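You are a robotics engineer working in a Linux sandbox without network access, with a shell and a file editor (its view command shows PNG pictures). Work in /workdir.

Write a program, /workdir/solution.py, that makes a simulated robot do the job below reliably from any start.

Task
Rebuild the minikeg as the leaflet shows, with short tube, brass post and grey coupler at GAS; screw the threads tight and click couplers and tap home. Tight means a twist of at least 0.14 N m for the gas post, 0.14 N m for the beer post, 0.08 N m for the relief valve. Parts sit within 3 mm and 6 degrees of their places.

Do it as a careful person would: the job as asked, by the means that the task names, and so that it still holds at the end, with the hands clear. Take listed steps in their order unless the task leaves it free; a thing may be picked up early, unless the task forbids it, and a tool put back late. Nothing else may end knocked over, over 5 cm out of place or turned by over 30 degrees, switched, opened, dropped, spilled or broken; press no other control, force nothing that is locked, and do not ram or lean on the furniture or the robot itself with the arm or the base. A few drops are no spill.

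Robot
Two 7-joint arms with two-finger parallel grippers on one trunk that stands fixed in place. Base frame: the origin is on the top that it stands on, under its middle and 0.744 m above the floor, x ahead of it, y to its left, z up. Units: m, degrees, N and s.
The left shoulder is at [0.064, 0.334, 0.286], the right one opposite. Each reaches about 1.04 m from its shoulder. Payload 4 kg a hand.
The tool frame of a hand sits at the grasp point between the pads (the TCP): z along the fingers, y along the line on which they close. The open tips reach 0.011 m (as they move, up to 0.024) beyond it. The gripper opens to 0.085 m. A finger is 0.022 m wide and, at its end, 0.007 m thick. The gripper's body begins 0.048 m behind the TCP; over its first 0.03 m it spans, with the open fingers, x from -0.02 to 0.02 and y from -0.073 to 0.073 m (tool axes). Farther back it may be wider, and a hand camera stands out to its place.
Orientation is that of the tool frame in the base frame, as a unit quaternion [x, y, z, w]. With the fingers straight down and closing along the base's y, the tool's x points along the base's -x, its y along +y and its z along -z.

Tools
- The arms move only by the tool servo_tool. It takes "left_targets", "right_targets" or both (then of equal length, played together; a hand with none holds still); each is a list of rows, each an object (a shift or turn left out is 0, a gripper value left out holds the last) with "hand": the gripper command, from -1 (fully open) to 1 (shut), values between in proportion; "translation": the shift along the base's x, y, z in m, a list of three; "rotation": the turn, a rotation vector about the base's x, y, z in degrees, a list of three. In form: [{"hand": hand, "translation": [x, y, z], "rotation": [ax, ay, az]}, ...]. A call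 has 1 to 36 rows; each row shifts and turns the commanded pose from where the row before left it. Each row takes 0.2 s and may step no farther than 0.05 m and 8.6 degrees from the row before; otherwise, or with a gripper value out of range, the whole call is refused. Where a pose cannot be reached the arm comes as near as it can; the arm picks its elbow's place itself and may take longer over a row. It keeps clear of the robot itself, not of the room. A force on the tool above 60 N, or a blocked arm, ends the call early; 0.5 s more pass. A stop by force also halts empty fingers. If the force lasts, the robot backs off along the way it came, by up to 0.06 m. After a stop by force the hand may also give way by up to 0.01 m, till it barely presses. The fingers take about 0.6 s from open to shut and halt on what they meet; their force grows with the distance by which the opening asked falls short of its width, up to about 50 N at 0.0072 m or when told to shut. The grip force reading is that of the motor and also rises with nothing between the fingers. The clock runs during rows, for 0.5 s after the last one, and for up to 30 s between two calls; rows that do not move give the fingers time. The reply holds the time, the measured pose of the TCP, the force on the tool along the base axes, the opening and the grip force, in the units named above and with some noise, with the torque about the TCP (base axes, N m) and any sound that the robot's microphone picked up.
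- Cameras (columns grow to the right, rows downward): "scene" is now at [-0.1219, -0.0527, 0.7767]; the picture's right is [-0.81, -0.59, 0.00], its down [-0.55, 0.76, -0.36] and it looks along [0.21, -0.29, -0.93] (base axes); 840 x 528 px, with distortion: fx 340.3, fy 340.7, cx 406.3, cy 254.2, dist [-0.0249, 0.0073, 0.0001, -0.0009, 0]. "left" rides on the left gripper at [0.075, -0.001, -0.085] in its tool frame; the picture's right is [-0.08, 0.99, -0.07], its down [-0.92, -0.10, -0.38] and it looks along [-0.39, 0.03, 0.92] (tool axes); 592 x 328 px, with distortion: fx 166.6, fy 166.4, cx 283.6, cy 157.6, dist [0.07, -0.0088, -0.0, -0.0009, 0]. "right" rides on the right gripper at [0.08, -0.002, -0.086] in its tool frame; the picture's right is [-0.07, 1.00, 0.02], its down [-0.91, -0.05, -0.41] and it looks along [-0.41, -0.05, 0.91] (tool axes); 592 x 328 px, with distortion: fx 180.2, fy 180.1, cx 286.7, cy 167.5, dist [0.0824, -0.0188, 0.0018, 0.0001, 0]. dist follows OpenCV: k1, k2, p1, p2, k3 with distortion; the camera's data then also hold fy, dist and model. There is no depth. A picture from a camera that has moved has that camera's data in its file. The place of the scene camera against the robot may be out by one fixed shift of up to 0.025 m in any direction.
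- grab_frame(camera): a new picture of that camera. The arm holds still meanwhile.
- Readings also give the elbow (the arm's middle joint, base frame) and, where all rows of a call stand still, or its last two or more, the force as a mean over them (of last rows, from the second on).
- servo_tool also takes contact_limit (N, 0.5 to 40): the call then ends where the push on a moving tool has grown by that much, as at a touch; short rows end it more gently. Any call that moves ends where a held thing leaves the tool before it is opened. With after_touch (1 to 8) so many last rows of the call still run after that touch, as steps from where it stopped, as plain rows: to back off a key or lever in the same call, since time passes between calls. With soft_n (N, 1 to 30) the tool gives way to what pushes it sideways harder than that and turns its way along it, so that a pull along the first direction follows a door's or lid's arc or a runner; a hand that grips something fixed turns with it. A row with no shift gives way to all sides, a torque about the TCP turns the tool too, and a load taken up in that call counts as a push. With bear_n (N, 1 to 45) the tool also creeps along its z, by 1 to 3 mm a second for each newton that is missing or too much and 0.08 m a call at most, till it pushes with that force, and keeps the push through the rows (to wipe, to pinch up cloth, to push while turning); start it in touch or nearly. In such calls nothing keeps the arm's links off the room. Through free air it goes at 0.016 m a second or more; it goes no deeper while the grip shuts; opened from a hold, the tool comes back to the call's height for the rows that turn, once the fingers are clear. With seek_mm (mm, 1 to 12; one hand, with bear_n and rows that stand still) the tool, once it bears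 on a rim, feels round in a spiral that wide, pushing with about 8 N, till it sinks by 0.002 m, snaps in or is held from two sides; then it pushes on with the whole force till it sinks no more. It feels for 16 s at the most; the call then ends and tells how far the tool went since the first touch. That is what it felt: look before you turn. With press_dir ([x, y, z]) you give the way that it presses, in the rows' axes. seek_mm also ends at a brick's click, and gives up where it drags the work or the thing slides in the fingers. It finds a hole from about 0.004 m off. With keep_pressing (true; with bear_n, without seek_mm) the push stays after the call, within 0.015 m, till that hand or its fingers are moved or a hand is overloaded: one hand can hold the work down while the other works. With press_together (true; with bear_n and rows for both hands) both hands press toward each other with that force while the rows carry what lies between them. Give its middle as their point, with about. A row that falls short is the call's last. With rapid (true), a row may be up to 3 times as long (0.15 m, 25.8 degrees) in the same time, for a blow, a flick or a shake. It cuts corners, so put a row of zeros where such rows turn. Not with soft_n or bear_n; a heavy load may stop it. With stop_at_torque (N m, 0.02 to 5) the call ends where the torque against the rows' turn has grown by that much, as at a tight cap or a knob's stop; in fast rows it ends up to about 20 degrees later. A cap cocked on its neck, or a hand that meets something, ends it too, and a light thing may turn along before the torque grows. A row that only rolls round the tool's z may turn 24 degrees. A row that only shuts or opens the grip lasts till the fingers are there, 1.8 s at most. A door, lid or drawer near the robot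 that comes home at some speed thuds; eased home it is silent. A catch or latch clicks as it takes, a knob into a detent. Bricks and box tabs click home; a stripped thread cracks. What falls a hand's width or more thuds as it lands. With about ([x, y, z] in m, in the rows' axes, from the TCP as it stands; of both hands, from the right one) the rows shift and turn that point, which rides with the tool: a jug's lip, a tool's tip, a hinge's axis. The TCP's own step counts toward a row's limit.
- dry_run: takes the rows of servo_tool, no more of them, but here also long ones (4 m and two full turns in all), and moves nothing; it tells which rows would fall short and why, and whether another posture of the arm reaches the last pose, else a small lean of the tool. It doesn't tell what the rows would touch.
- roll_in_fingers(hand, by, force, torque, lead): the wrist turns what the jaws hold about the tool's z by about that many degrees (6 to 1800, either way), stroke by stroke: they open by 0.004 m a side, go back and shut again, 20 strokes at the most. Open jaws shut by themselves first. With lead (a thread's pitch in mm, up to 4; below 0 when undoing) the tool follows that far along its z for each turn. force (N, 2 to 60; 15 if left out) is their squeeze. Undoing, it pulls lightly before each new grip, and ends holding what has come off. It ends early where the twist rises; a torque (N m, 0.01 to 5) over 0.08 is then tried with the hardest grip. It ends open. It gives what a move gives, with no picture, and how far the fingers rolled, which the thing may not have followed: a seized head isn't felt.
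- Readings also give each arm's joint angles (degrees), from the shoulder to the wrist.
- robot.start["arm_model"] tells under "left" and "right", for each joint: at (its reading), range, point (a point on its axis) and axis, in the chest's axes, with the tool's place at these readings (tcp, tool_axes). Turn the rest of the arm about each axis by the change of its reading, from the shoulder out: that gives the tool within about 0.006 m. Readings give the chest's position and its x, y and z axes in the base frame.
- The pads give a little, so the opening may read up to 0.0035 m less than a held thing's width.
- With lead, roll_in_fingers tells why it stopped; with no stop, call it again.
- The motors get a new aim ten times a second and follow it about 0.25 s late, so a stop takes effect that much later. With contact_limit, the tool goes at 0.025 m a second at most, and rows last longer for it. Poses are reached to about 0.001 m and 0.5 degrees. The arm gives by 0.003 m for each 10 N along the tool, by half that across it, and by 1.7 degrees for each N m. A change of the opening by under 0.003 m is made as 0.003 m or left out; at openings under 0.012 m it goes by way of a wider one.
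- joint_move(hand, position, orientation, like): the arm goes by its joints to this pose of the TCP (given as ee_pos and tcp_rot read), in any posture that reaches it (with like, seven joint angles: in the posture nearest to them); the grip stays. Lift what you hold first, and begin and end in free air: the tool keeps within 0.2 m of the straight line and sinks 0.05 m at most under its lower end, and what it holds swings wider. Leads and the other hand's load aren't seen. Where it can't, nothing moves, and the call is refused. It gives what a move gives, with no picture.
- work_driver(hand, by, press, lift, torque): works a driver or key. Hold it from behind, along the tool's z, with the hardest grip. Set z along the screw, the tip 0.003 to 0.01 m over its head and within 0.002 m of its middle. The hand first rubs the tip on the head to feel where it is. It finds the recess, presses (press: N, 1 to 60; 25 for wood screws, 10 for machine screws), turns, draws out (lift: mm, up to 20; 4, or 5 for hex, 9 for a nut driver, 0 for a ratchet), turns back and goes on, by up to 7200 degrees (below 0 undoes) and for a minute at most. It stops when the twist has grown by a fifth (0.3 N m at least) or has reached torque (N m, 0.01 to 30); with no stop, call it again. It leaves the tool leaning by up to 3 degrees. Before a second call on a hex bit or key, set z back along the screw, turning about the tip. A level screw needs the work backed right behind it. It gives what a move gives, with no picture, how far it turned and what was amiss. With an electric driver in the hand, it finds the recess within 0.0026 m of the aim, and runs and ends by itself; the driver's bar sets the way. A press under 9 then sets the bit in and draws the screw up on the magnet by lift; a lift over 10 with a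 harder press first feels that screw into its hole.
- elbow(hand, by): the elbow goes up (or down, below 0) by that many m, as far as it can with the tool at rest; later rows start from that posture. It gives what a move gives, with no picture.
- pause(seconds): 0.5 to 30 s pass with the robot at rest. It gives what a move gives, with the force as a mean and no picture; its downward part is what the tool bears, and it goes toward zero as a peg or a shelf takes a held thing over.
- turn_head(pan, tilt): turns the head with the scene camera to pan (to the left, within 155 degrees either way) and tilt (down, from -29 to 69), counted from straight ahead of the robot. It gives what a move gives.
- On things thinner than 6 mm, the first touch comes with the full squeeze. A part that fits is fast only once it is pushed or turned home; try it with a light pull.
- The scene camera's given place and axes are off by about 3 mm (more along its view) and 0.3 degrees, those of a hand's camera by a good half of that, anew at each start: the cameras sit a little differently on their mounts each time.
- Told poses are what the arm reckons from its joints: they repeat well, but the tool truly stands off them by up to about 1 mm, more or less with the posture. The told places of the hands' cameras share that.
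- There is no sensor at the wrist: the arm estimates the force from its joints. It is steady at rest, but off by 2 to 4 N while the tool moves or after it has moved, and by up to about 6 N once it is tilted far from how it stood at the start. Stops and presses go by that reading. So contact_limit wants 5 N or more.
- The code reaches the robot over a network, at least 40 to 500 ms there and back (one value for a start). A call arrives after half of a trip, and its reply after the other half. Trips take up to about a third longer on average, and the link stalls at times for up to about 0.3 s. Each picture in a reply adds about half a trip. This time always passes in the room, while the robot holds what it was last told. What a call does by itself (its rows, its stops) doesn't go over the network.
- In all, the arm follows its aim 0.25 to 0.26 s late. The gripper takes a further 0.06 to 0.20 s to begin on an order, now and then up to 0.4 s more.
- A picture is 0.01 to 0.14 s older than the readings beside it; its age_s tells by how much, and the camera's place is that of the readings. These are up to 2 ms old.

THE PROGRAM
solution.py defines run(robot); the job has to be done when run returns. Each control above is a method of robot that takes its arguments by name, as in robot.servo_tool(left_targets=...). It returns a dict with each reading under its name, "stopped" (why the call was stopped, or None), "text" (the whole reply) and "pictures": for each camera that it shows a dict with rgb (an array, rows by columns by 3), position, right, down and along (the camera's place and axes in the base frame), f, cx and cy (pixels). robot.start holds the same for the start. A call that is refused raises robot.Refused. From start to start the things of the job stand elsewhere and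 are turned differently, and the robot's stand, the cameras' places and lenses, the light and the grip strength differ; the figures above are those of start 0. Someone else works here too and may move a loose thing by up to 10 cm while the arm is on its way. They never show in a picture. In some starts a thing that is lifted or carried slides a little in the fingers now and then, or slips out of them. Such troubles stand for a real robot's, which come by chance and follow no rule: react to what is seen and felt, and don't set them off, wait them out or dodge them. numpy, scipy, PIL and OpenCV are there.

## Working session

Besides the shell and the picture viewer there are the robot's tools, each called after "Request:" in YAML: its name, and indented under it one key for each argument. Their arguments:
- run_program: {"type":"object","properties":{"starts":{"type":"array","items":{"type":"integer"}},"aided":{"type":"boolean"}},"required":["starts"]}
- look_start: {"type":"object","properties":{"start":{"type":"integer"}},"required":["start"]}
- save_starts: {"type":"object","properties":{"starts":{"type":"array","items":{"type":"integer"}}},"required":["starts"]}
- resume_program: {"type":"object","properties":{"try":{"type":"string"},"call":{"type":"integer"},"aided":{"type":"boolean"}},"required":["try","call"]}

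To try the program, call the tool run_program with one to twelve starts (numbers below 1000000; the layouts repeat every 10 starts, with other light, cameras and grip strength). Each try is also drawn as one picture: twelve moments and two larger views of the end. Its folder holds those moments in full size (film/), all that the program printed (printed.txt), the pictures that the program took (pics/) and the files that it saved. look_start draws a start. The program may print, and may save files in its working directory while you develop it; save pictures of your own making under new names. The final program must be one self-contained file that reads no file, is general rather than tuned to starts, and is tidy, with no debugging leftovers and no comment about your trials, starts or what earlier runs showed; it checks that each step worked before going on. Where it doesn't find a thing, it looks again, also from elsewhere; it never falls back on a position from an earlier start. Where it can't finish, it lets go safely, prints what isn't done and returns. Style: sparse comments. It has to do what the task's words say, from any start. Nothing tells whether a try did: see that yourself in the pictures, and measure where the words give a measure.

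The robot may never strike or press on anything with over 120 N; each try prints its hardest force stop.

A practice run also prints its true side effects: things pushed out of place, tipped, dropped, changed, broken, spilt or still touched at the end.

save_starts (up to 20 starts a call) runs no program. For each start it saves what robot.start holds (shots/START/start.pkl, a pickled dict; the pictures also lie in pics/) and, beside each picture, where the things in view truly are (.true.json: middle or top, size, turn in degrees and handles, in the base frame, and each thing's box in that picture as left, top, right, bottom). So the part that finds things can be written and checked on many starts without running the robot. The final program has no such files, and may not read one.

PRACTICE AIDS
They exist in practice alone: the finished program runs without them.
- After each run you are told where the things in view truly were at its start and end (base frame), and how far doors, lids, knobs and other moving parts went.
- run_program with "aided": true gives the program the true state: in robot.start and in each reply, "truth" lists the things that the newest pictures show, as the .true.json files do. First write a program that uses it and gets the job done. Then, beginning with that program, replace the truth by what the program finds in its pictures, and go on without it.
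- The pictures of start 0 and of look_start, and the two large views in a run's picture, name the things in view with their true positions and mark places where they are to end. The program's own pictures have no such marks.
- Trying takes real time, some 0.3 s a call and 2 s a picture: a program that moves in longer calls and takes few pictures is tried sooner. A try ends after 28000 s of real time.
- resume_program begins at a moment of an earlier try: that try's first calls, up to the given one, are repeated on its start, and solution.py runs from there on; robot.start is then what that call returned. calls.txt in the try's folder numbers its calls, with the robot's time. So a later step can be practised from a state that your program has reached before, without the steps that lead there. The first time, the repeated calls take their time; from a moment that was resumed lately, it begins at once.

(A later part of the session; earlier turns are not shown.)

```bash
cd /workdir && cat src/10_geometry.py src/20_parts.py src/30_vision.py
```

```text
"""Rebuilds the minikeg: relief valve, dip tubes, poppets, posts, couplers and tap."""
from collections import Counter
from contextlib import suppress
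from copy import copy
from dataclasses import dataclass, replace
from functools import cached_property
from itertools import islice, pairwise, product

import cv2
import numpy as np
from scipy.sparse.csgraph import dijkstra
from scipy.spatial.transform import Rotation

MM = 0.001
UP = np.array([0.0, 0.0, 1.0])


class Trouble(Exception):
    """A step did not work out, but may be tried again."""


class Refusal(Trouble):
    """The robot would not run a call."""


class Impasse(Exception):
    """The job cannot go on."""


# ---------------------------------------------------------------- geometry

def unit(v):
    v = np.asarray(v, float)
    return v / np.linalg.norm(v, axis=-1, keepdims=True)


def pose(at=(0, 0, 0), turn=(0, 0, 0)):
    """4x4 transform from a position and a rotation vector in radians."""
    T = np.eye(4)
    T[:3, :3] = cv2.Rodrigues(np.asarray(turn, float))[0]
    T[:3, 3] = at
    return T


def spin(axis, degrees):
    return pose(turn=np.radians(degrees) * np.eye(3)['xyz'.index(axis)])


def raised(T, height):
    return pose(height * UP) @ T


def apply(T, points):
    return np.asarray(points, float) @ T[:3, :3].T + T[:3, 3]


def inverse(T):
    return np.linalg.inv(T)


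def turn_between(A, B):
    """Rotation vector that takes the orientation of A to that of B."""
    return Rotation.from_matrix(B[:3, :3] @ A[:3, :3].T).as_rotvec()


def degrees_between(a, b):
    return np.degrees(np.arccos(np.clip(np.dot(unit(a), unit(b)), -1, 1)))


def angle_about(axis, a, b):
    """Radians from a to b round an axis that is square to both."""
    return np.arctan2((np.cross(a, b) * axis).sum(-1), (a * b).sum(-1))


def heading(v):
    return np.degrees(np.arctan2(v[1], v[0]))


def flat_distance(a, b):
    return np.linalg.norm(np.asarray(a)[..., :2] - np.asarray(b)[..., :2], axis=-1)


class Solid:
    """Convex body turned from a profile of (height, radius) pairs in mm."""

    def __init__(self, profile, paint='steel', sides=28, place=np.eye(4), stretch=(1, 1), weight=1.0):
        height, radius = np.array(profile, float).T * MM
        angle = (np.arange(sides) + 0.5) * 2 * np.pi / sides
        radius = radius / np.cos(np.pi / sides) ** (1 if sides < 8 else 0.5)
        ring = np.stack([np.outer(radius, np.cos(angle)) * stretch[0], np.outer(radius, np.sin(angle)) * stretch[1],
                         np.repeat(height[:, None], sides, 1)], -1)
        ring = apply(place, ring)
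        after = np.roll(ring, -1, 1)
        normals = unit(np.cross(after[:-1] - ring[:-1], ring[1:] - ring[:-1])).reshape(-1, 3)
        self.normals = np.vstack([normals, -place[:3, 2], place[:3, 2]])
        anchors = np.vstack([ring[:-1].reshape(-1, 3), ring[0, 0], ring[-1, 0]])
        self.offsets = (self.normals * anchors).sum(1)
        face = np.arange(len(normals)).reshape(-1, sides)
        below = np.vstack([np.full(sides, len(normals)), face])
        above = np.vstack([face, np.full(sides, len(normals) + 1)])
        self.starts = np.vstack([ring.reshape(-1, 3), ring[:-1].reshape(-1, 3)])
        self.ends = np.vstack([after.reshape(-1, 3), ring[1:].reshape(-1, 3)])
        self.left = np.concatenate([below.ravel(), np.roll(face, 1, 1).ravel()])
        self.right = np.concatenate([above.ravel(), face.ravel()])
        self.sharp = (self.normals[self.left] * self.normals[self.right]).sum(1) < 0.75
        self.corners = ring.reshape(-1, 3)
        self.middle = self.corners.mean(0)
        self.paint, self.weight = paint, weight

    def cylinder(self):
        """Ends and radius of the cylinder round the solid."""
        axis = self.normals[-1]
        along = (self.corners - self.middle) @ axis
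        radius = np.linalg.norm(self.corners - self.middle - along[:, None] * axis, axis=1).max()
        return self.middle + along.min() * axis, self.middle + along.max() * axis, radius

    def moved(self, T):
        other = copy(self)
        other.starts, other.ends, other.corners, other.middle = (apply(T, p) for p in (self.starts, self.ends, self.corners, self.middle))
        other.normals = self.normals @ T[:3, :3].T
        other.offsets = self.offsets + other.normals @ T[:3, 3]
        return other

    def crossing(self, eye, points):
        """Where the lines from the eye (0) through the points (1) enter the solid; inf if they miss it."""
        rate = (points - eye) @ self.normals.T
        with np.errstate(divide='ignore', invalid='ignore'):
            t = (self.offsets - self.normals @ eye) / rate
        enter = np.where(rate < 0, t, -np.inf).max(1)
        leave = np.where(rate > 0, t, np.inf).min(1)
        return np.where((enter < leave) & (leave > 0), enter, np.inf)


def box(low, high, **more):
    low, high = np.array(low, float), np.array(high, float)
    centre = pose((low + high) / 2 * [MM, MM, 0])
    place = more.pop('place', np.eye(4)) @ centre
    return Solid([(low[2], 1), (high[2], 1)], sides=4, stretch=(high - low)[:2] / 2, place=place, **more)


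def hole(height, radius, **more):
    return Solid([(height - 0.05, radius), (height + 0.05, radius)], 'hole', **more)


def outline(solids, eye, spacing):
    """Visible edges of a body: points, directions, weights, and whether each borders on the background."""
    found = []
    for index, s in enumerate(solids):
        facing = s.normals @ eye > s.offsets
        rim = facing[s.left] != facing[s.right]
        shown = np.flatnonzero(rim | (facing[s.left] & s.sharp))
        span = s.ends[shown] - s.starts[shown]
        seen = np.linalg.norm(np.cross(span, unit(s.starts[shown] - eye)), axis=1)
        count = np.ceil(seen / spacing + 1e-9).astype(int)
        edge = np.repeat(np.arange(len(shown)), count)
        along = (np.arange(len(edge)) - (np.cumsum(count) - count)[edge] + 0.5) / count[edge]
        found.append(np.column_stack([s.starts[shown][edge] + along[:, None] * span[edge], unit(span)[edge],
                                      (seen / count)[edge] * s.weight, rim[shown][edge], np.full(len(edge), index)]))
    found = np.vstack(found)
    found = found[found[:, 6] > 0.02 * spacing]
    points, owner = found[:, :3], found[:, 8]
    nearest = np.full(len(points), np.inf)
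    for index, s in enumerate(solids):
        others = owner != index
        nearest[others] = np.minimum(nearest[others], s.crossing(eye, points[others]))
    keep = nearest > 1 - 1e-5
    outer = (found[:, 7] > 0) & np.isinf(nearest)
    return points[keep], found[keep, 3:6], found[keep, 6], outer[keep]


# ---------------------------------------------------------------- the kit (sizes in mm, origin at a part's foot)

def post(paint):
    return [Solid([(0, 13), (26, 13)], paint, sides=6), Solid([(26, 12.7), (29, 12.6), (29.6, 11.2)], paint, weight=0.5),
            Solid([(29.6, 7.6), (46.7, 7.6), (48, 6.3)], paint), hole(0, 9.8), hole(48, 4.1)]


def coupler(paint):
    return [Solid([(0, 14.4), (38.6, 14.4), (42, 11.9)], paint), Solid([(3, 16.5), (10.2, 16.5)], paint), hole(0, 10.2)]


def tube(length, radius=4.3):
    return [Solid([(length - 1.3, 8), (length, 8)]), Solid([(0, radius), (length - 1.3, radius)]), hole(length, 3.5)]


def pipe(start, end, radius, **more):
    """A steel pipe between two points (x, z)."""
    out, up = np.subtract(end, start)
    place = pose([start[0] * MM, 0, start[1] * MM]) @ spin('y', np.degrees(np.arctan2(out, up)))
    return Solid([(0, radius), (np.hypot(out, up), radius)], place=place, **more)


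SHAPES = {
    'relief valve': [Solid([(8.8, 10), (26, 10), (27, 9)], 'red'), Solid([(0, 4.3), (8.8, 4.3)], 'brass', weight=1.5),
                     Solid([(27, 2.2), (29, 2.2)], 'pin', weight=0.5)],
    'short tube': tube(44),
    'long tube': tube(127),
    'poppet': [Solid([(7.5, 5.9), (20, 6.1)]), Solid([(20, 2.9), (39.5, 2.9), (41, 1.8)]), Solid([(0, 2.8), (7.5, 2.8)], weight=0.5)],
    'gas post': post('brass'),
    'beer post': post('steel'),
    'gas coupler': coupler('grey') + [pipe((14.3, 30), (35.5, 30), 3.6, weight=1.5)],
    'beer coupler': coupler('black') + [hole(42, 5.5)],
    'tap': [Solid([(15, 9.9), (38.7, 9.9), (41, 7.5)]), Solid([(41, 4), (69.4, 7), (73, 5.5)], 'blue'),
            Solid([(0, 5), (15, 5)], weight=0.3), pipe((9.8, 30.3), (39.7, 30.3), 3.5), pipe((39.7, 30.3), (46, 21), 3.5, weight=0.5)],
}

# Of thin, shiny parts that lie on their side, a picture shows the highlight rather than the outline.
HIGHLIGHTS = {
    'short tube': tube(44, 3),
    'long tube': tube(127, 3),
    'poppet': [Solid([(8.5, 5), (19, 5)], weight=0.7), Solid([(19, 1.9), (40, 1.9), (41, 1.3)]), Solid([(0.3, 1.7), (8.5, 1.7)])],
}
TUBE_ENDS = [Solid([(125.7, 7.6), (127, 7.6)]), Solid([(0.1, 4.3), (125.7, 4.3)], weight=0), hole(0, 3.8)]

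POSTS = ('gas post', 'beer post')
LENGTH = {kind: max(s.corners[:, 2].max() for s in solids if s.paint != 'hole') for kind, solids in SHAPES.items()}

# How a part can rest: its tilt, its roll about its own axis, and the turn after which it looks the same.
RESTS = {
    'relief valve': [(90, 0, 360), (0, 0, 0), (180, 0, 0)],
    'short tube': [(0, 0, 0), (84.6, 0, 360), (180, 0, 0)],
    'long tube': [(88.2, 0, 360), (0, 0, 0)],
    'poppet': [(0, 0, 0), (90, 0, 360)],
    'gas post': [(90, 0, 360), (0, 0, 60), (180, 0, 60)],
    'beer post': [(90, 0, 360), (0, 0, 60), (180, 0, 60)],
    'gas coupler': [(93.5, 73, 360), (93.5, -73, 360), (0, 0, 360), (180, 0, 360)],
    'beer coupler': [(93.9, 0, 360), (0, 0, 0), (180, 0, 0)],
    'tap': [(90, 82, 360), (90, -82, 360), (0, 0, 360)],
}


def resting(kind, tilt, roll):
    """Pose of a part that rests on z = 0 with its middle over the origin."""
    T = spin('y', tilt) @ spin('z', roll) @ pose([0, 0, -LENGTH[kind] / 2])
    return raised(T, -min(apply(T, s.corners)[:, 2].min() for s in SHAPES[kind] if s.paint != 'hole'))


# How deep a part may stand in a block's hole.
SINKS = {'relief valve': 8.8 * MM, 'short tube': 42 * MM, 'long tube': 125 * MM, 'poppet': 7.5 * MM, 'tap': 15 * MM}

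PORTS = {'GAS': np.array([-58, 0, 0]) * MM, 'BEER': np.array([58, 0, 0]) * MM, 'lid': np.array([0, -32, 0]) * MM}


def port(name, paint):
    place = pose(PORTS[name])
    return [Solid([(141.4, 16), (142.2, 16)], paint, place=place),
            Solid([(142.2, 9.15), (152.3, 9.15), (153.4, 8)], place=place, weight=0.3), hole(152, 5.3, place=place)]


KEG_RADIUS, KEG_TOP, BOSS_TOP = 96 * MM, 142 * MM, 153.4
KEG_PORTS = port('GAS', 'red') + port('BEER', 'blue')
KEG_BODY = [Solid([(9, 94.5), (123, 94.5), (141.2, 83)], sides=48, weight=0.3), Solid([(0, 96), (9, 96)], 'black', 48, weight=0.3)]
KEG_LID = [Solid([(141.2, 1), (142, 1)], stretch=(32, 56), weight=0.3), hole(152, 5, place=pose(PORTS['lid']))]
KEG = KEG_BODY + KEG_PORTS + KEG_LID
BAIL = [pipe(a, b, 2.2).moved(pose(0.151 * UP) @ spin('x', -90)) for a, b in pairwise([(-20, 10), (-14, 44), (14, 44), (20, 10)])]
BAIL += [pipe((x, 143), (x, 153), 2.2).moved(pose([0, 0.01, 0])) for x in (-20, 20)]

TABLE = np.array([0.75, 1.4])
LEAFLET = [box([-1, -210, 0], [0, 210, 305], place=spin('y', -30)), box([-193, -210, 0], [-2, 210, 1])]
BLOCKS = np.array([[190, 60, 40], [190, 60, 20], [190, 20, 60], [190, 40, 60]]) * MM


# ---------------------------------------------------------------- pictures

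BINS = 12


def sample(image, uv):
    count = uv.size // 2
    flat = np.zeros(((count // 1024 + 1) * 1024, 2), np.float32)
    flat[:count] = uv.reshape(-1, 2)
    values = cv2.remap(image, flat.reshape(-1, 1024, 2), None, cv2.INTER_LINEAR)
    return values.reshape(len(flat), -1)[:count].reshape(uv.shape[:-1] + image.shape[2:])


def blur(image, sigma):
    return cv2.GaussianBlur(image, (0, 0), sigma)


class View:
    """A picture with its camera, its colour edges and the solids known to hide parts of it."""

    def __init__(self, picture, tool=None):
        u, _, vt = np.linalg.svd(np.column_stack([picture['right'], picture['down'], picture['along']]))
        self.T = pose(picture['position'])
        self.T[:3, :3] = u @ vt
        self.tool = tool
        self.focal = np.array([picture['f'], picture.get('fy', picture['f'])], float)
        self.centre = np.array([picture['cx'], picture['cy']], float)
        self.dist = np.array(picture.get('dist', np.zeros(5)), float)
        self.rgb = np.asarray(picture['rgb'], np.float32)[..., :3]
        self.size = np.array(self.rgb.shape[1::-1])
        self.usable = np.zeros(self.rgb.shape[:2], np.float32)
        self.usable[3:-3, 3:-3] = 1
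        self.widest = np.linalg.norm(self.undistort(np.array([[0, 0], [1, 0], [0, 1], [1, 1]]) * self.size), axis=1).max()
        self.tensor = self.edge_tensor()

    @property
    def eye(self):
        return self.T[:3, 3]

    def edge_tensor(self):
        """Per pixel, the xx, xy and yy energy of sharp colour edges in units of the picture's grain."""
        mix = np.array([[1, 1, 1], [1, -1, 0], [1, 1, -2]], np.float32) / np.sqrt([[3], [2], [6]], dtype=np.float32)
        image = self.rgb @ mix.T
        level = np.sqrt(blur(image[..., 0], 5) + 25)[..., None]

        def slopes(sigma):
            smooth = blur(image, sigma)
            return [cv2.Sobel(smooth, cv2.CV_32F, *d, ksize=1) / level for d in ((1, 0), (0, 1))]
        (gx, gy), (wx, wy) = slopes(0.9), slopes(3.0)
        grain = np.median(np.hypot(gx - wx, gy - wy).reshape(-1, 3), axis=0)
        grain = np.hypot(grain, np.array([0.11, 0.04, 0.04], np.float32))
        gx, gy, wx, wy = gx / grain, gy / grain, wx / grain, wy / grain
        tensor = np.stack([(gx * gx).sum(2), (gx * gy).sum(2), (gy * gy).sum(2)], -1)
        broad = np.sqrt((wx * wx + wy * wy).sum(2) / (tensor[..., 0] + tensor[..., 2] + 1e-6))
        return tensor * (np.clip(1.1 - broad, 0, 0.7) ** 2 / 0.49)[..., None]

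    def undistort(self, uv):
        K = np.array([[self.focal[0], 0, self.centre[0]], [0, self.focal[1], self.centre[1]], [0, 0, 1]])
        uv = np.asarray(uv, float).reshape(-1, 1, 2)
        return cv2.undistortPointsIter(uv, K, self.dist, None, None, (3, 40, 1e-6)).reshape(-1, 2)

    def rays(self, uv):
        flat = self.undistort(uv)
        return unit(np.column_stack([flat, np.ones(len(flat))]) @ self.T[:3, :3].T)

    def at_height(self, uv, z):
        rays = self.rays(uv)
        return self.eye + rays * (z - self.eye[2]) / np.minimum(rays[:, 2:], -1e-3)

    def project(self, points):
        local = (np.asarray(points, float) - self.eye) @ self.T[:3, :3]
        depth = np.maximum(local[..., 2], np.hypot(local[..., 0], local[..., 1]) / (1.15 * self.widest) + 1e-9)
        x, y = local[..., 0] / depth, local[..., 1] / depth
        k1, k2, p1, p2, k3 = self.dist
        r2 = x * x + y * y
        gain = 1 + r2 * (k1 + r2 * (k2 + r2 * k3))
        bent = np.stack([x * gain + 2 * p1 * x * y + p2 * (r2 + 2 * x * x),
                         y * gain + 2 * p2 * x * y + p1 * (r2 + 2 * y * y)], -1)
        return np.where((depth > local[..., 2])[..., None], -1e3, bent * self.focal + self.centre)

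    def mask(self, obstacles, level):
        """Marks as unusable the pixels in which one of the obstacles hides that level."""
        columns, rows = -(-self.size // 4)
        far = self.at_height(np.stack(np.meshgrid(np.arange(columns), np.arange(rows)), -1) * 4 + 1.5, level)
        hidden = np.any([o.hides(self.eye, far) for o in obstacles] + [np.zeros(len(far))], axis=0).reshape(rows, columns).astype(np.float32)
        self.usable[cv2.resize(hidden, None, fx=4, fy=4)[:self.size[1], :self.size[0]] > 0.2] = 0

    def erase(self, solids, T):
        """Marks as unusable the edges of a known body."""
        for uv in self.edges_of(solids, T, 1.0)[1]:
            cv2.circle(self.usable, np.round(uv).astype(int).tolist(), 2, 0, -1)

    def shows(self, points, within=np.inf):
        """Whether each point is in plain sight, and no farther off than that."""
        return (sample(self.usable, self.project(points)) > 0.9) & (np.linalg.norm(points - self.eye, axis=-1) < within)

    def scale(self, point):
        """Pixels a metre at this point."""
        return self.focal[0] / max((point - self.eye) @ self.T[:3, 2], 0.02)

    def edges_of(self, solids, T, step=2.0):
        """A body's outline in this picture: points on the body, pixels, normals, weights, outer or not."""
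        scale = self.scale(apply(T, solids[0].middle))
        points, directions, weights, outer = outline(solids, apply(inverse(T), self.eye), step / scale)
        uv = self.project(apply(T, points))
        along = self.project(apply(T, points + 1e-5 * directions)) - uv
        normals = unit(along[:, ::-1] * [1, -1] + 1e-12)
        return points, uv, normals, weights * scale * np.where(outer, 1, 0.6), outer

    def strength(self, uv, normals):
        """Strength of the edges at these pixels that run across the normals."""
        xx, xy, yy = np.moveaxis(sample(self.tensor, uv), -1, 0)
        nx, ny = normals[..., 0], normals[..., 1]
        return np.sqrt(np.maximum((xx - yy) * (nx * nx - ny * ny) + 4 * xy * nx * ny, 0))

    @cached_property
    def evidence(self):
        """For each of BINS directions of the normal, how much each pixel speaks for an edge (below zero: against)."""
        grid = np.stack(np.meshgrid(*map(np.arange, self.size)), -1).astype(np.float32)
        xx, xy, yy = np.moveaxis(self.tensor, -1, 0)
        maps = []
        for angle in np.arange(BINS) * np.pi / BINS:
            energy = np.maximum((xx - yy) * np.cos(2 * angle) + 2 * xy * np.sin(2 * angle), 0).astype(np.float32)
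            normal = np.float32([np.cos(angle), np.sin(angle)])
            beside = np.maximum(*(cv2.remap(energy, grid + s * normal, None, cv2.INTER_LINEAR) for s in (-1, 1)))
            ridge = (energy >= beside) * energy / (energy + 12)
            maps.append(np.minimum(3.2 * blur(ridge, 1.2), 1) - 1.2 * blur(ridge, 5) - 0.2)
        return np.array(maps, np.float16)

    def votes(self, uv, normals):
        """The evidence for edges at these pixels."""
        u, v = (np.clip(uv[..., i] + 0.5, 0, self.size[i] - 1).astype(int) for i in (0, 1))
        direction = np.round(np.arctan2(normals[..., 1], normals[..., 0]) * BINS / np.pi).astype(int) % BINS
        pixel = v * self.size[0] + u
        return self.evidence.take(direction * self.usable.size + pixel) * self.usable.take(pixel)

    def nearest_edges(self, uv, normals, reach):
        """Offset along each normal to the likeliest edge, and how sure that edge is (0 to 1)."""
        offsets = np.arange(-np.ceil(reach) - 0.5, np.ceil(reach) + 0.6, 0.5)
        profile = self.strength(uv[:, None] + offsets[:, None] * normals[:, None], normals[:, None])
        before, peak, after = profile[:, :-2], profile[:, 1:-1], profile[:, 2:]
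        where = offsets[1:-1] + 0.25 * (after - before) / np.maximum(2 * peak - before - after, 1e-6)
        sure = np.where((peak > before) & (peak >= after), peak ** 2 / (peak ** 2 + 12), 0)
        best = (sure * np.exp(-(np.clip(where, -99, 99) / reach) ** 2)).argmax(1)[:, None]
        sure = np.take_along_axis(sure, best, 1)[:, 0]
        return np.where(sure > 0, np.take_along_axis(where, best, 1)[:, 0], 0), sure


def refine(sights, spread, reaches=(4, 3, 2, 1.5, 1.2)):
    """Fits x to the edges, held near zero by its spread. A sight is a view, a body's solids and its pose as a function of x."""
    spread = np.asarray(spread, float)
    x = np.zeros(len(spread))
    for reach in reaches:
        rows, misses, trust = [], [], []
        for view, solids, place in sights:
            points, uv, normals, weights, _ = view.edges_of(solids, place(x))
            offset, sure = view.nearest_edges(uv, normals, reach)
            moved = view.project([apply(place(x + dx), points) for dx in np.diag(spread * 1e-3)]) - uv
            rows.append(1e3 * (moved * normals).sum(-1).T)
            misses.append(offset)
            trust.append(sure * weights * (sample(view.usable, uv) > 0.9))
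        J, miss, trust = np.vstack(rows), np.concatenate(misses), np.concatenate(trust)
        step = np.zeros(len(x))
        for width in (reach, reach / 2, reach / 3):
            w = 0.5 * trust / (1 + ((miss - J @ step) / width) ** 2)
            step = np.linalg.solve(J.T * w @ J + np.eye(len(x)), J.T * w @ miss - x / spread)
        x = x + step * spread
    return x


def support(views, solids, T):
    """Share of a body's visible outline that lies on edges, and the visible length in pixels."""
    gained = total = 0.0
    for view in views:
        _, uv, normals, weights, _ = view.edges_of(solids, T)
        offset, sure = view.nearest_edges(uv, normals, 1.5)
        weights = weights * (sample(view.usable, uv) > 0.9)
        gained += weights @ (sure * np.exp(-(offset / 1.2) ** 2))
        total += weights.sum()
    return gained / (total + 1e-9), total


def best_shift(views, solids, T, shifts):
    """The best of some small shifts of a body, with its vote."""
    total = np.zeros(len(shifts))
    for view in views:
        points, uv, normals, weights, _ = view.edges_of(solids, T, 3.0)
        points = apply(T, np.vstack([solids[0].middle, points]))
        rates = (view.project(points + MM * np.eye(3)[:, None]) - view.project(points)) / MM
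        moved = view.project(points[0] + shifts) - view.project(points[0])
        total += view.votes(uv + moved[:, None] + np.tensordot(shifts, rates[:, 1:] - rates[:, :1], 1), normals) @ weights
    return total.max(), pose(shifts[total.argmax()]) @ T


def disc(radius, step):
    """Level shifts that fill a circle."""
    line = np.arange(-(radius // step), radius // step + 1) * step
    shifts = np.stack(np.meshgrid(line, line, [0.0]), -1).reshape(-1, 3)
    return shifts[np.linalg.norm(shifts, axis=1) <= radius]


def colour(views, solids, T, paint):
    """Median colour of what the views show of a body's solids of that paint."""
    seen = [np.zeros((0, 3))]
    for view in views:
        eye = apply(inverse(T), view.eye)
        for solid in solids:
            if solid.paint == paint:
                points = solid.middle + (solid.corners - solid.middle) * np.array([0.3, 0.55, 0.8])[:, None, None]
                points = points.reshape(-1, 3)
                first = np.argmin([s.crossing(eye, points) for s in solids], axis=0) == solids.index(solid)
                uv = view.project(apply(T, points[first]))
                seen.append(sample(view.rgb, uv)[sample(view.usable, uv) > 0.9])
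    seen = np.vstack(seen)
    return np.median(seen, axis=0) if len(seen) else np.full(3, 128.0)
```

```bash
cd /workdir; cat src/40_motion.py
```

```text
# ---------------------------------------------------------------- the robot

def tip_reach(opening):
    """How far the fingertips stand beyond the TCP."""
    return -0.0327 + np.sqrt(0.05715 ** 2 - (opening / 2 - 0.0057) ** 2)


def hand_balls(opening):
    """Balls (x, y, z, radius) that cover the hand; the first PAD_BALLS of them are the pads."""
    half, tip = opening / 2, tip_reach(opening)
    spots = [(0, 0.004)] + [(x, z) for x in (-0.0075, 0.0075) for z in (0.004, 0.017, 0.029)]
    pads = [(x, s * (half + 0.0035), tip - z, 0.0045) for s in (-1, 1) for x, z in spots]
    near, far = np.array([half + 0.012, tip - 0.05]), np.array([0.046 + 0.13 * opening, -0.062 - 0.17 * opening])
    links = [(0, s * y, z, 0.021) for s in (-1, 1) for y, z in np.linspace(near, far, 3)]
    body = [(0, -0.02, -0.07, 0.026), (0, 0.02, -0.07, 0.026), (-0.044, 0, -0.094, 0.021), (0.08, 0, -0.095, 0.031)]
    body += [(0.062, y, -0.152, 0.027) for y in (-0.03, 0, 0.03)] + [(0, 0, -z, 0.045) for z in (0.122, 0.16, 0.2, 0.24)]
    return np.array(pads + links + body)


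PAD_BALLS, WIDE, LIGHT_GIVE = 14, 0.085, 1.2 * MM


def part_balls(kind):
    """Balls that cover a part, in its own frame."""
    balls = []
    for a, b, radius in (solid.cylinder() for solid in SHAPES[kind] if solid.paint != 'hole'):
        length = np.linalg.norm(b - a)
        inset = min(radius, length / 2) * unit(b - a)
        balls += [[*centre, radius] for centre in np.linspace(a + inset, b - inset, int(length / 0.015) + 1)]
    return np.array(balls)


@dataclass
class Obstacle:
    """A box, or a cylinder round its z, with its middle at T."""
    T: np.ndarray
    half: np.ndarray
    round: bool = False

    def distance(self, points):
        local = np.abs((points - self.T[:3, 3]) @ self.T[:3, :3])
        x, y, z = np.moveaxis(local, -1, 0)
        over = [np.hypot(x, y) - self.half[0]] if self.round else [x - self.half[0], y - self.half[1]]
        over = np.array(over + [z - self.half[2]])
        return np.sqrt((np.maximum(over, 0) ** 2).sum(0)) + np.minimum(over.max(0), 0)

    def hides(self, eye, points):
        """Whether the obstacle stands between the eye and each point."""
        start, ends = apply(inverse(self.T), eye), apply(inverse(self.T), points)
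        rate = ends - start + 1e-12
        a, b = (-self.half - start) / rate, (self.half - start) / rate
        enter, leave = np.minimum(a, b), np.maximum(a, b)
        if self.round:
            square = (rate[..., :2] ** 2).sum(-1)
            middle = -(rate[..., :2] @ start[:2]) / square
            chord = middle ** 2 - (start[:2] @ start[:2] - self.half[0] ** 2) / square
            chord = np.where(chord > 0, np.sqrt(np.abs(chord)), -9)
            enter[..., :2], leave[..., :2] = (middle - chord)[..., None], (middle + chord)[..., None]
        return np.maximum(enter.max(-1), 0) < np.minimum(leave.min(-1), 1)


def column(foot, radius, height):
    return Obstacle(pose(np.add(foot, height / 2 * UP)), np.array([radius, radius, height / 2]), True)


def rod(a, b, radius):
    axis = unit(b - a)
    across = np.cross(UP, axis)
    T = pose((a + b) / 2, unit(across + 1e-9) * np.arccos(np.clip(axis[2], -1, 1)))
    return Obstacle(T, np.array([radius, radius, np.linalg.norm(b - a) / 2]), True)


def rods(solids, T, margin):
    """Obstacles round the solids of a body."""
    cylinders = [solid.cylinder() for solid in solids if solid.paint != 'hole']
    return [rod(*apply(T, [a - margin * unit(b - a), b + margin * unit(b - a)]), radius + margin) for a, b, radius in cylinders]


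def finger_boxes(tool, opening):
    """Boxes round what a hand's camera sees of its own gripper."""
    half, tip = opening / 2, tip_reach(opening)
    boxes = [Obstacle(pose([0, 0, -0.078]), np.array([0.022, 0.05, 0.033]))]
    for s in (-1, 1):
        near, far = np.array([0, s * (half + 0.012), tip - 0.04]), np.array([0, s * (0.032 + 0.13 * opening), -0.075])
        link = pose((near + far) / 2) @ spin('x', -np.degrees(np.arctan2(*(near - far)[1:])))
        boxes += [Obstacle(pose([0, s * (half + 0.0035), tip - 0.025]), np.array([0.012, 0.0047, 0.025])),
                  Obstacle(pose([0, s * (half + 0.011), tip - 0.03]), np.array([0.009, 0.007, 0.026])),
                  Obstacle(link, np.array([0.021, 0.017, np.linalg.norm(near - far) / 2 + 0.008]))]
    return [Obstacle(tool @ b.T, b.half) for b in boxes]


MAST = [column([0, 0, 0], 0.055, 0.12), Obstacle(pose([-0.005, 0, 0.14]), np.array([0.075, 0.04, 0.08])),
        rod(np.array([0, 0, 0.15]), np.array([-0.15, 0, 0.72]), 0.028), column([-0.14, 0, 0.68], 0.13, 0.25)]


class Link:
    """The robot's controls, their newest readings, and how many push fits have been heard to click and not to pop."""

    def __init__(self, robot):
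        self.robot = robot
        self.readings = dict(robot.start)
        self.knocks = self.clicks = 0

    def call(self, control, **arguments):
        try:
            reply = getattr(self.robot, control)(**arguments)
        except self.robot.Refused as refusal:
            raise Refusal(f'{control} was refused: {refusal}')
        self.readings.update(reply)
        heard = str(reply.get('heard'))
        self.clicks += heard.count('snap') + heard.count('click') - heard.count('pop')
        return reply


class Arm:
    """One arm: its readings, its kinematics and its plain moves. The aim is the pose last commanded."""

    def __init__(self, link, name):
        self.link, self.name = link, name
        start = link.robot.start
        model = start['arm_model'][name]
        origin, axes = np.array(start['chest position']), np.array(start['chest axes']).T
        self.zero = np.radians(model['at'])
        self.low, self.high = np.radians(model['range']).T
        self.pivots = origin + np.array(model['point']) @ axes.T
        self.axes = unit(np.array(model['axis']) @ axes.T)
        self.tcp, self.tool_axes = origin + axes @ model['tcp'], axes @ np.array(model['tool_axes']).T
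        self.base = self.pivots[0] * [1, 1, 0]
        self.rest = self.base + [0.17, 0.29 * np.sign(self.base[1]), 0.36]
        self.plate = Obstacle(pose(self.base), np.array([0.054, 0.054, 0.02]))
        self.camera_fix = np.eye(4)
        self.aim, self.load = self.tool, None

    def reading(self, what):
        return np.array(self.link.readings[f'{self.name}_{what}'], float)

    @property
    def tool(self):
        T = pose(self.reading('ee_pos'))
        T[:3, :3] = Rotation.from_quat(self.reading('tcp_rot')).as_matrix()
        return T

    @property
    def joints(self):
        return np.radians(self.reading('joint angles'))

    @property
    def opening(self):
        return float(self.reading('gripper_width'))

    @property
    def force(self):
        return np.linalg.norm(self.reading('ft_force'))

    def forward(self, q):
        """For each posture: the tool's pose, and a point on and the direction of each joint's axis."""
        change = np.atleast_2d(q) - self.zero
        R, t = np.tile(np.eye(3), (len(change), 1, 1)), np.zeros((len(change), 3))
        pivots, axes = [], []
        for pivot, axis, angle in zip(self.pivots, self.axes, change.T[:, :, None, None]):
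            pivots.append(R @ pivot + t)
            axes.append(R @ axis)
            K = np.cross(np.eye(3), axis)
            R = R @ (np.eye(3) + np.sin(angle) * K + (1 - np.cos(angle)) * (K @ K))
            t = pivots[-1] - R @ pivot
        T = np.tile(np.eye(4), (len(change), 1, 1))
        T[:, :3, :3], T[:, :3, 3] = R @ self.tool_axes, R @ self.tcp + t
        return T, np.stack(pivots, 1), np.stack(axes, 1)

    def solve(self, goals, q, rounds=14):
        """Postures for tool poses, from the seeds q whose third joint is kept; also whether each is valid."""
        q = np.array(q, float)
        for _ in range(rounds):
            T, pivots, axes = self.forward(q)
            turn = Rotation.from_matrix(goals[:, :3, :3] @ T[:, :3, :3].transpose(0, 2, 1)).as_rotvec()
            error = np.hstack([goals[:, :3, 3] - T[:, :3, 3], 0.3 * turn])
            J = np.concatenate([np.cross(axes, T[:, None, :3, 3] - pivots), 0.3 * axes], 2)
            J[:, 2] = 0
            step = (J @ np.linalg.solve(J.transpose(0, 2, 1) @ J + 5e-5 * np.eye(6), error[..., None]))[..., 0]
            q += step / np.maximum(1, np.abs(step).max(1, keepdims=True) / 0.7)
        q = (q + np.pi) % (2 * np.pi) - np.pi
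        margin = np.radians([8, 5, 8, 1.2, 8, 4, 7])
        within = ((q > self.low + margin) & (q < self.high - margin)).all(1) & (q[:, 3] > np.radians(13))
        return q, within & (np.linalg.norm(error, axis=1) < 0.001)

    def seeds(self, goals, swivel):
        """Elbow-up postures close to those for the tool poses."""
        wrist = goals[:, :3, 3] - 0.31 * goals[:, :3, 2] - self.pivots[1]
        ahead = np.cross(self.axes[1], UP)
        out = np.hypot(wrist[:, 0], wrist[:, 1])
        span = np.clip(np.hypot(out, wrist[:, 2]), 0.2, 0.73)
        q = np.zeros((len(goals), 7))
        q[:, 0] = self.zero[0] + self.axes[0, 2] * (np.arctan2(wrist[:, 1], wrist[:, 0]) - np.arctan2(ahead[1], ahead[0]))
        q[:, 1] = np.arctan2(out, wrist[:, 2]) - np.arccos((0.421 ** 2 + span ** 2 - 0.314 ** 2) / (2 * 0.421 * span))
        q[:, 3] = np.pi - np.arccos((0.421 ** 2 + 0.314 ** 2 - span ** 2) / (2 * 0.421 * 0.314))
        q[:, 2] = swivel
        T, _, axes = self.forward(q)
        bend = np.cross(T[:, :3, 2], goals[:, :3, 2])
        q[:, 4] = angle_about(axes[:, 4], axes[:, 5], bend)
        q[:, 5] = np.clip(np.arctan2(np.linalg.norm(bend, axis=1), (T[:, :3, 2] * goals[:, :3, 2]).sum(1)), 0.3, 2.2)
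        T, _, axes = self.forward(q)
        q[:, 6] = angle_about(axes[:, 6], T[:, :3, 1], goals[:, :3, 1])
        return q

    def balls(self, q, opening, load=None):
        """Centres and radii of balls that cover pads, hand, load, forearm and upper arm, in this order."""
        T, pivots, _ = self.forward(q)
        hand = hand_balls(opening)
        if load is not None:
            carried = part_balls(load.kind)
            hand = np.vstack([hand, np.column_stack([apply(load.T, carried[:, :3]), carried[:, 3]])])
        centres = [hand[:, :3] @ T[:, :3, :3].transpose(0, 2, 1) + T[:, None, :3, 3]]
        for a, b, count in ((5, 3, 6), (3, 1, 7)):
            share = np.arange(count)[:, None] / count
            centres.append(pivots[:, None, a] * (1 - share) + pivots[:, None, b] * share)
        return np.concatenate(centres, 1), np.concatenate([hand[:, 3], np.full(6, 0.055), np.full(7, 0.062)])

    def limbs(self):
        """The arm as it stands now, as obstacles."""
        T, pivots, _ = self.forward(self.joints)
        T, pivots = T[0], pivots[0]
        beyond = [(a - 0.05 * unit(b - a), b + 0.05 * unit(b - a)) for a, b in (pivots[[1, 3]], pivots[[3, 5]])]
        return [column(self.base, 0.05, 0.33), rod(*beyond[0], 0.06), rod(*beyond[1], 0.055),
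                rod(apply(T, [0, 0, -0.35]), apply(T, [0, 0, -0.1]), 0.05),
                Obstacle(T @ pose([0.02, 0, -0.07]), np.array([0.08, 0.075, 0.1]))]

    def command(self, control, aim, **arguments):
        """Runs a move. A stop that it did not ask for is trouble, and a third knock ends the job."""
        stopped = self.link.call(control, **arguments)['stopped']
        self.aim = self.tool if stopped else aim
        if stopped and 'left the tool' in stopped:
            raise Trouble('it has slipped out of the hand')
        if stopped and not {'contact_limit', 'stop_at_torque'} & set(arguments):
            self.link.knocks += 1
            raise (Impasse if self.link.knocks > 2 else Trouble)(stopped)
        return not stopped

    def slide(self, goal, step=0.04, **options):
        """Straight move of the tool; tells whether it ran to its end."""
        shift, turn = goal[:3, 3] - self.aim[:3, 3], np.degrees(turn_between(self.aim, goal))
        count = int(np.clip(np.ceil(max(np.linalg.norm(shift) / step, np.linalg.norm(turn) / 8)), 1, 36))
        rows = [{'translation': (shift / count).tolist(), 'rotation': (turn / count).tolist()}] * count
        return self.command('servo_tool', goal, **{f'{self.name}_targets': rows}, **options)

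    def miss(self, goal):
        """Distance from a pose, with a turn counted at a lever of 0.1 m."""
        return np.linalg.norm(goal[:3, 3] - self.tool[:3, 3]) + 0.1 * np.linalg.norm(turn_between(self.tool, goal))

    def settle(self, goal):
        """Straight move through free air, checked at its end."""
        for _ in range(2):
            self.slide(goal, 0.015)
            if self.miss(goal) < 2.5 * MM:
                return
            self.aim = self.tool
        raise Trouble('the hand does not get to its place')

    def feel(self, goal):
        """Slow, straight move; tells whether it got there, and backs off from a touch."""
        back = self.aim[:3, 3] - goal[:3, 3]
        if np.linalg.norm(back) < 0.1 * MM or self.slide(goal, 0.006, contact_limit=10):
            return True
        self.slide(pose(0.012 * unit(back)) @ self.aim)
        self.aim = self.tool
        return False

    @property
    def give(self):
        """How far the tool is held above its aim."""
        return self.tool[2, 3] - self.aim[2, 3]

    def lower(self, depth, give=LIGHT_GIVE):
        """Lowers the tool in small steps, by that depth at most, till it rests on something; tells whether it does."""
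        end = self.aim[2, 3] - depth
        while self.give < give:
            if self.aim[2, 3] < end + 0.1 * MM:
                return False
            self.slide(raised(self.aim, max(end - self.aim[2, 3], -2 * MM)))
        self.ease_off()
        return True

    def ease_off(self):
        self.slide(raised(self.aim, self.give - 0.3 * MM), 1.5 * MM)

    def comes_free(self):
        """Pulls lightly on what the hand holds; tells whether that follows, and else eases off again."""
        before = self.reading('ft_force')[2]
        self.slide(raised(self.aim, self.give + 4.5 * MM))
        if fast := self.give < -2 * MM and self.reading('ft_force')[2] < before - 4:
            self.ease_off()
        return not fast

    def rise(self, height):
        self.slide(raised(self.aim, height), 0.02)

    def set_opening(self, opening):
        rows = [{'hand': float(np.clip(1 - opening / 0.0425, -1, 1))}]
        self.command('servo_tool', self.aim, **{f'{self.name}_targets': rows})

    def roll(self, degrees, torque, lead):
        """Grips, rolls clockwise and opens; gives the reason for a stop."""
        stopped = self.link.call('roll_in_fingers', hand=self.name, by=degrees, torque=torque, lead=lead)['stopped']
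        self.aim = self.tool
        return stopped or ''

    def swing(self, q, splits=2):
        """Move by the joints to a posture, in halves where the robot finds no way in one."""
        goal = self.forward(q)[0][0]
        try:
            self.command('joint_move', goal, hand=self.name, position=goal[:3, 3].tolist(), like=np.degrees(q).tolist(),
                         orientation=Rotation.from_matrix(goal[:3, :3]).as_quat().tolist())
        except Refusal:
            if not splits:
                raise
            for posture in ((self.joints + q) / 2, q):
                self.swing(posture, splits - 1)


@dataclass
class Approach:
    """A way to a tool pose: the posture at a hover above it, and the posture at the pose."""
    arm: Arm
    index: int
    goal: np.ndarray
    hover: np.ndarray
    posture: np.ndarray
    cost: float


class Planner:
    """Finds postures and paths that keep an arm clear of what is known to be in the room."""

    def __init__(self, arms, scene):
        self.arms, self.scene = arms, scene
        self.random, self.waypoints = np.random.default_rng(0), {arm: [] for arm in arms}

    def other(self, arm):
        return self.arms[1 - self.arms.index(arm)]

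    def gaps(self, points, skip, more=()):
        """Distance from each point to the table or the nearest thing on it."""
        gaps = points[..., 2] - self.scene.table_z
        low, high = points.reshape(-1, 3).min(0, initial=9), points.reshape(-1, 3).max(0, initial=-9)
        for obstacle in [*self.scene.obstacles(skip), *MAST, *more]:
            if obstacle.distance((low + high) / 2) < np.linalg.norm(high - low) / 2 + 0.1:
                gaps = np.minimum(gaps, obstacle.distance(points))
        return gaps

    def hand_fits(self, goals, opening, skip=()):
        """Whether there is room for the hand alone at each tool pose."""
        balls = hand_balls(opening)
        centres = balls[:, :3] @ goals[..., :3, :3].swapaxes(-1, -2) + goals[..., None, :3, 3]
        return (self.gaps(centres, skip) > balls[:, 3]).all(-1)

    def clearance(self, arm, q, opening, load=None, skip=(), moving=False):
        """For each posture, the smallest gap at the pads and load, and the smallest gap elsewhere."""
        centres, radii = arm.balls(q, opening, load)
        hand = len(radii) - 13
        gaps = self.gaps(centres, skip, [column(self.other(arm).base, 0.055, 0.33)] + self.other(arm).limbs()[1:] * moving)
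        gaps[:, :hand + 1] = np.minimum(gaps[:, :hand + 1], column(arm.base, 0.06, 0.34).distance(centres[:, :hand + 1]))
        upper = np.linalg.norm(centres[:, :hand, None] - centres[:, None, -7:], axis=-1).min(2) - 0.062
        gaps[:, :hand] = np.minimum(gaps[:, :hand], upper)
        gaps -= radii
        fine = np.r_[:PAD_BALLS, len(hand_balls(opening)):hand]
        return gaps[:, fine].min(1), np.delete(gaps[:, :-2], fine, 1).min(1)

    def approaches(self, arm, goals, opening, lift, load=None, skip=()):
        """Ways to those of the tool poses that the arm can reach straight down from a hover, best first."""
        goals = np.reshape(goals, (-1, 4, 4))
        swivels = np.radians([0, 30, -30, 65, -65])
        near = np.flatnonzero(np.linalg.norm(goals[:, :3, 3] - 0.31 * goals[:, :3, 2] - arm.pivots[1], axis=1) < 0.75)
        near = near[self.hand_fits(goals[near], opening, skip)]
        index, swivel = np.tile(near, len(swivels)), np.repeat(swivels, len(near))
        if not len(index):
            return []
        q, ok = arm.solve(goals[index], arm.seeds(goals[index], swivel))
        index, q = index[ok], q[ok]
        if not len(index):
            return []
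        hover, ok = arm.solve(pose(lift * UP) @ goals[index], q, 7)
        ok &= (np.abs(hover - q).max(1) < 1.0) & (np.minimum(q[:, 5], hover[:, 5]) > np.radians(10))
        index, q, hover = index[ok], q[ok], hover[ok]
        if not len(index):
            return []
        steps = np.linspace(0, 1, 2 + int(lift / 0.03))[:, None, None] if lift else np.zeros((1, 1, 1))
        fine, wide = self.clearance(arm, (q + steps * (hover - q)).reshape(-1, 7), opening, None, skip)
        fine, wide = fine.reshape(len(steps), -1).min(0), wide.reshape(len(steps), -1).min(0)
        ok = (fine > 0) & (wide > 0.002) if lift else (fine > 0.018) & (wide > 0.008)
        if load is not None:
            ok &= self.clearance(arm, hover, opening, load, skip)[0] > 0.003
        to_limit = np.degrees(np.minimum(np.minimum(q, hover) - arm.low, arm.high - np.maximum(q, hover)))
        cost = (0.25 * np.abs(hover - arm.joints).max(1) + 0.5 * np.abs(q[:, 2]) + (np.clip(1 - to_limit / 25, 0, 1) ** 2).sum(1)
                + 3 * np.clip(1 - wide / 0.03, 0, 1) ** 2 + np.clip(1 - q[:, 5] / 0.5, 0, 1))
        order = [i for i in np.argsort(cost) if ok[i]]
        best = {index[i]: i for i in reversed(order)}
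        return [Approach(arm, index[i], goals[index[i]], hover[i], q[i], cost[i]) for i in order if best[index[i]] == i]

    def detours(self, arm, start, goal, count):
        """Postures over those given and between them, with the hand higher."""
        shares = np.r_[[0] * 3, [1] * 3, [0.5] * 3, np.clip(self.random.uniform(-0.3, 1.3, count), 0, 1)][:, None]
        shifts = np.vstack([np.outer([0.05, 0.12, 0.2] * 3, UP), self.random.uniform([-0.15, -0.15, 0.03], [0.15, 0.15, 0.35], (count, 3))])
        seeds = start + shares * (goal - start)
        poses, (first, last) = arm.forward(seeds)[0], arm.forward([start, goal])[0][:, :3, 3]
        poses[:, :3, 3] = first + shares * (last - first) + shifts
        found, ok = arm.solve(poses, seeds)
        return found[ok & (np.abs(found - seeds).max(1) < 2)]

    def route(self, arm, start, goal, opening, load, moving=False):
        """Postures to pass on the way between two; a load stays over the table, and if possible well within its edges."""
        ends = np.array([start, goal])
        levers = np.array([0.6, 0.6, 0.3, 0.55, 0.25, 0.33, 0.1])

        def gaps(q):
            return np.minimum(*self.clearance(arm, q, opening, load, moving=moving))
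        end_gaps, end_places = gaps(ends), arm.forward(ends)[0][:, :3, 3]

        def free(q, margin):
            places = arm.forward(q)[0][:, :3, 3]
            apart = np.linalg.norm(places[:, None] - end_places, axis=2)
            clear = gaps(q) > np.minimum(margin, (np.minimum(end_gaps, 0.02) - 0.003 + 0.2 * apart).min(1))
            inside = self.scene.inside_table
            return clear & (load is None or inside(places) > min(10 * margin - 0.07, inside(end_places).min() - margin))

        def joined(a, b, margin):
            return free(np.linspace(a, b, 8 + int(np.linalg.norm((a - b) * levers) / 0.015)), margin).all()

        if joined(*ends, 0.025):
            return ends
        for count, margin in ((12, 0.025), (40, 0.018), (70, 0.008), (120, 0.008)):
            vias = np.vstack([ends, self.detours(arm, *ends, count), *self.waypoints[arm][-30:] * (count > 40)])
            nodes = vias[free(vias, margin)]
            lengths = np.linalg.norm((nodes[:, None] - nodes) * levers, axis=2) + 0.08
            for share in (0.5, 0.25, 0.75):
                a, b = np.nonzero(np.triu(np.isfinite(lengths)))
                blocked = ~free(nodes[a] + share * (nodes[b] - nodes[a]), margin)
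                lengths[a[blocked], b[blocked]] = lengths[b[blocked], a[blocked]] = np.inf
            while (onward := dijkstra(lengths, indices=1, return_predecessors=True)[1])[0] >= 0:
                path = [0]
                while path[-1] != 1 and joined(nodes[path[-1]], nodes[onward[path[-1]]], margin):
                    path.append(onward[path[-1]])
                if path[-1] == 1:
                    self.waypoints[arm].extend(nodes[path[1:]])
                    return nodes[path]
                lengths[path[-1], onward[path[-1]]] = lengths[onward[path[-1]], path[-1]] = np.inf
        return []

    def travel(self, arm, goal):
        """Moves the arm to a posture, if a path leads there."""
        path = self.route(arm, arm.joints, goal, arm.opening, arm.load, moving=True)
        for a, b in zip(path, path[1:]):
            hops = int((np.abs(b - a) / np.r_[[0.8] * 6, 2]).max()) + 1
            for q in np.linspace(a, b, hops + 1)[1:]:
                if np.abs(q - arm.joints).max() > 0.005:
                    arm.swing(q)
        return len(path) > 0


def from_above(at, direction):
    """Tool pose with the fingers down and the camera's side toward a direction in degrees."""
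    return pose(at) @ spin('z', direction) @ spin('x', 180)
```

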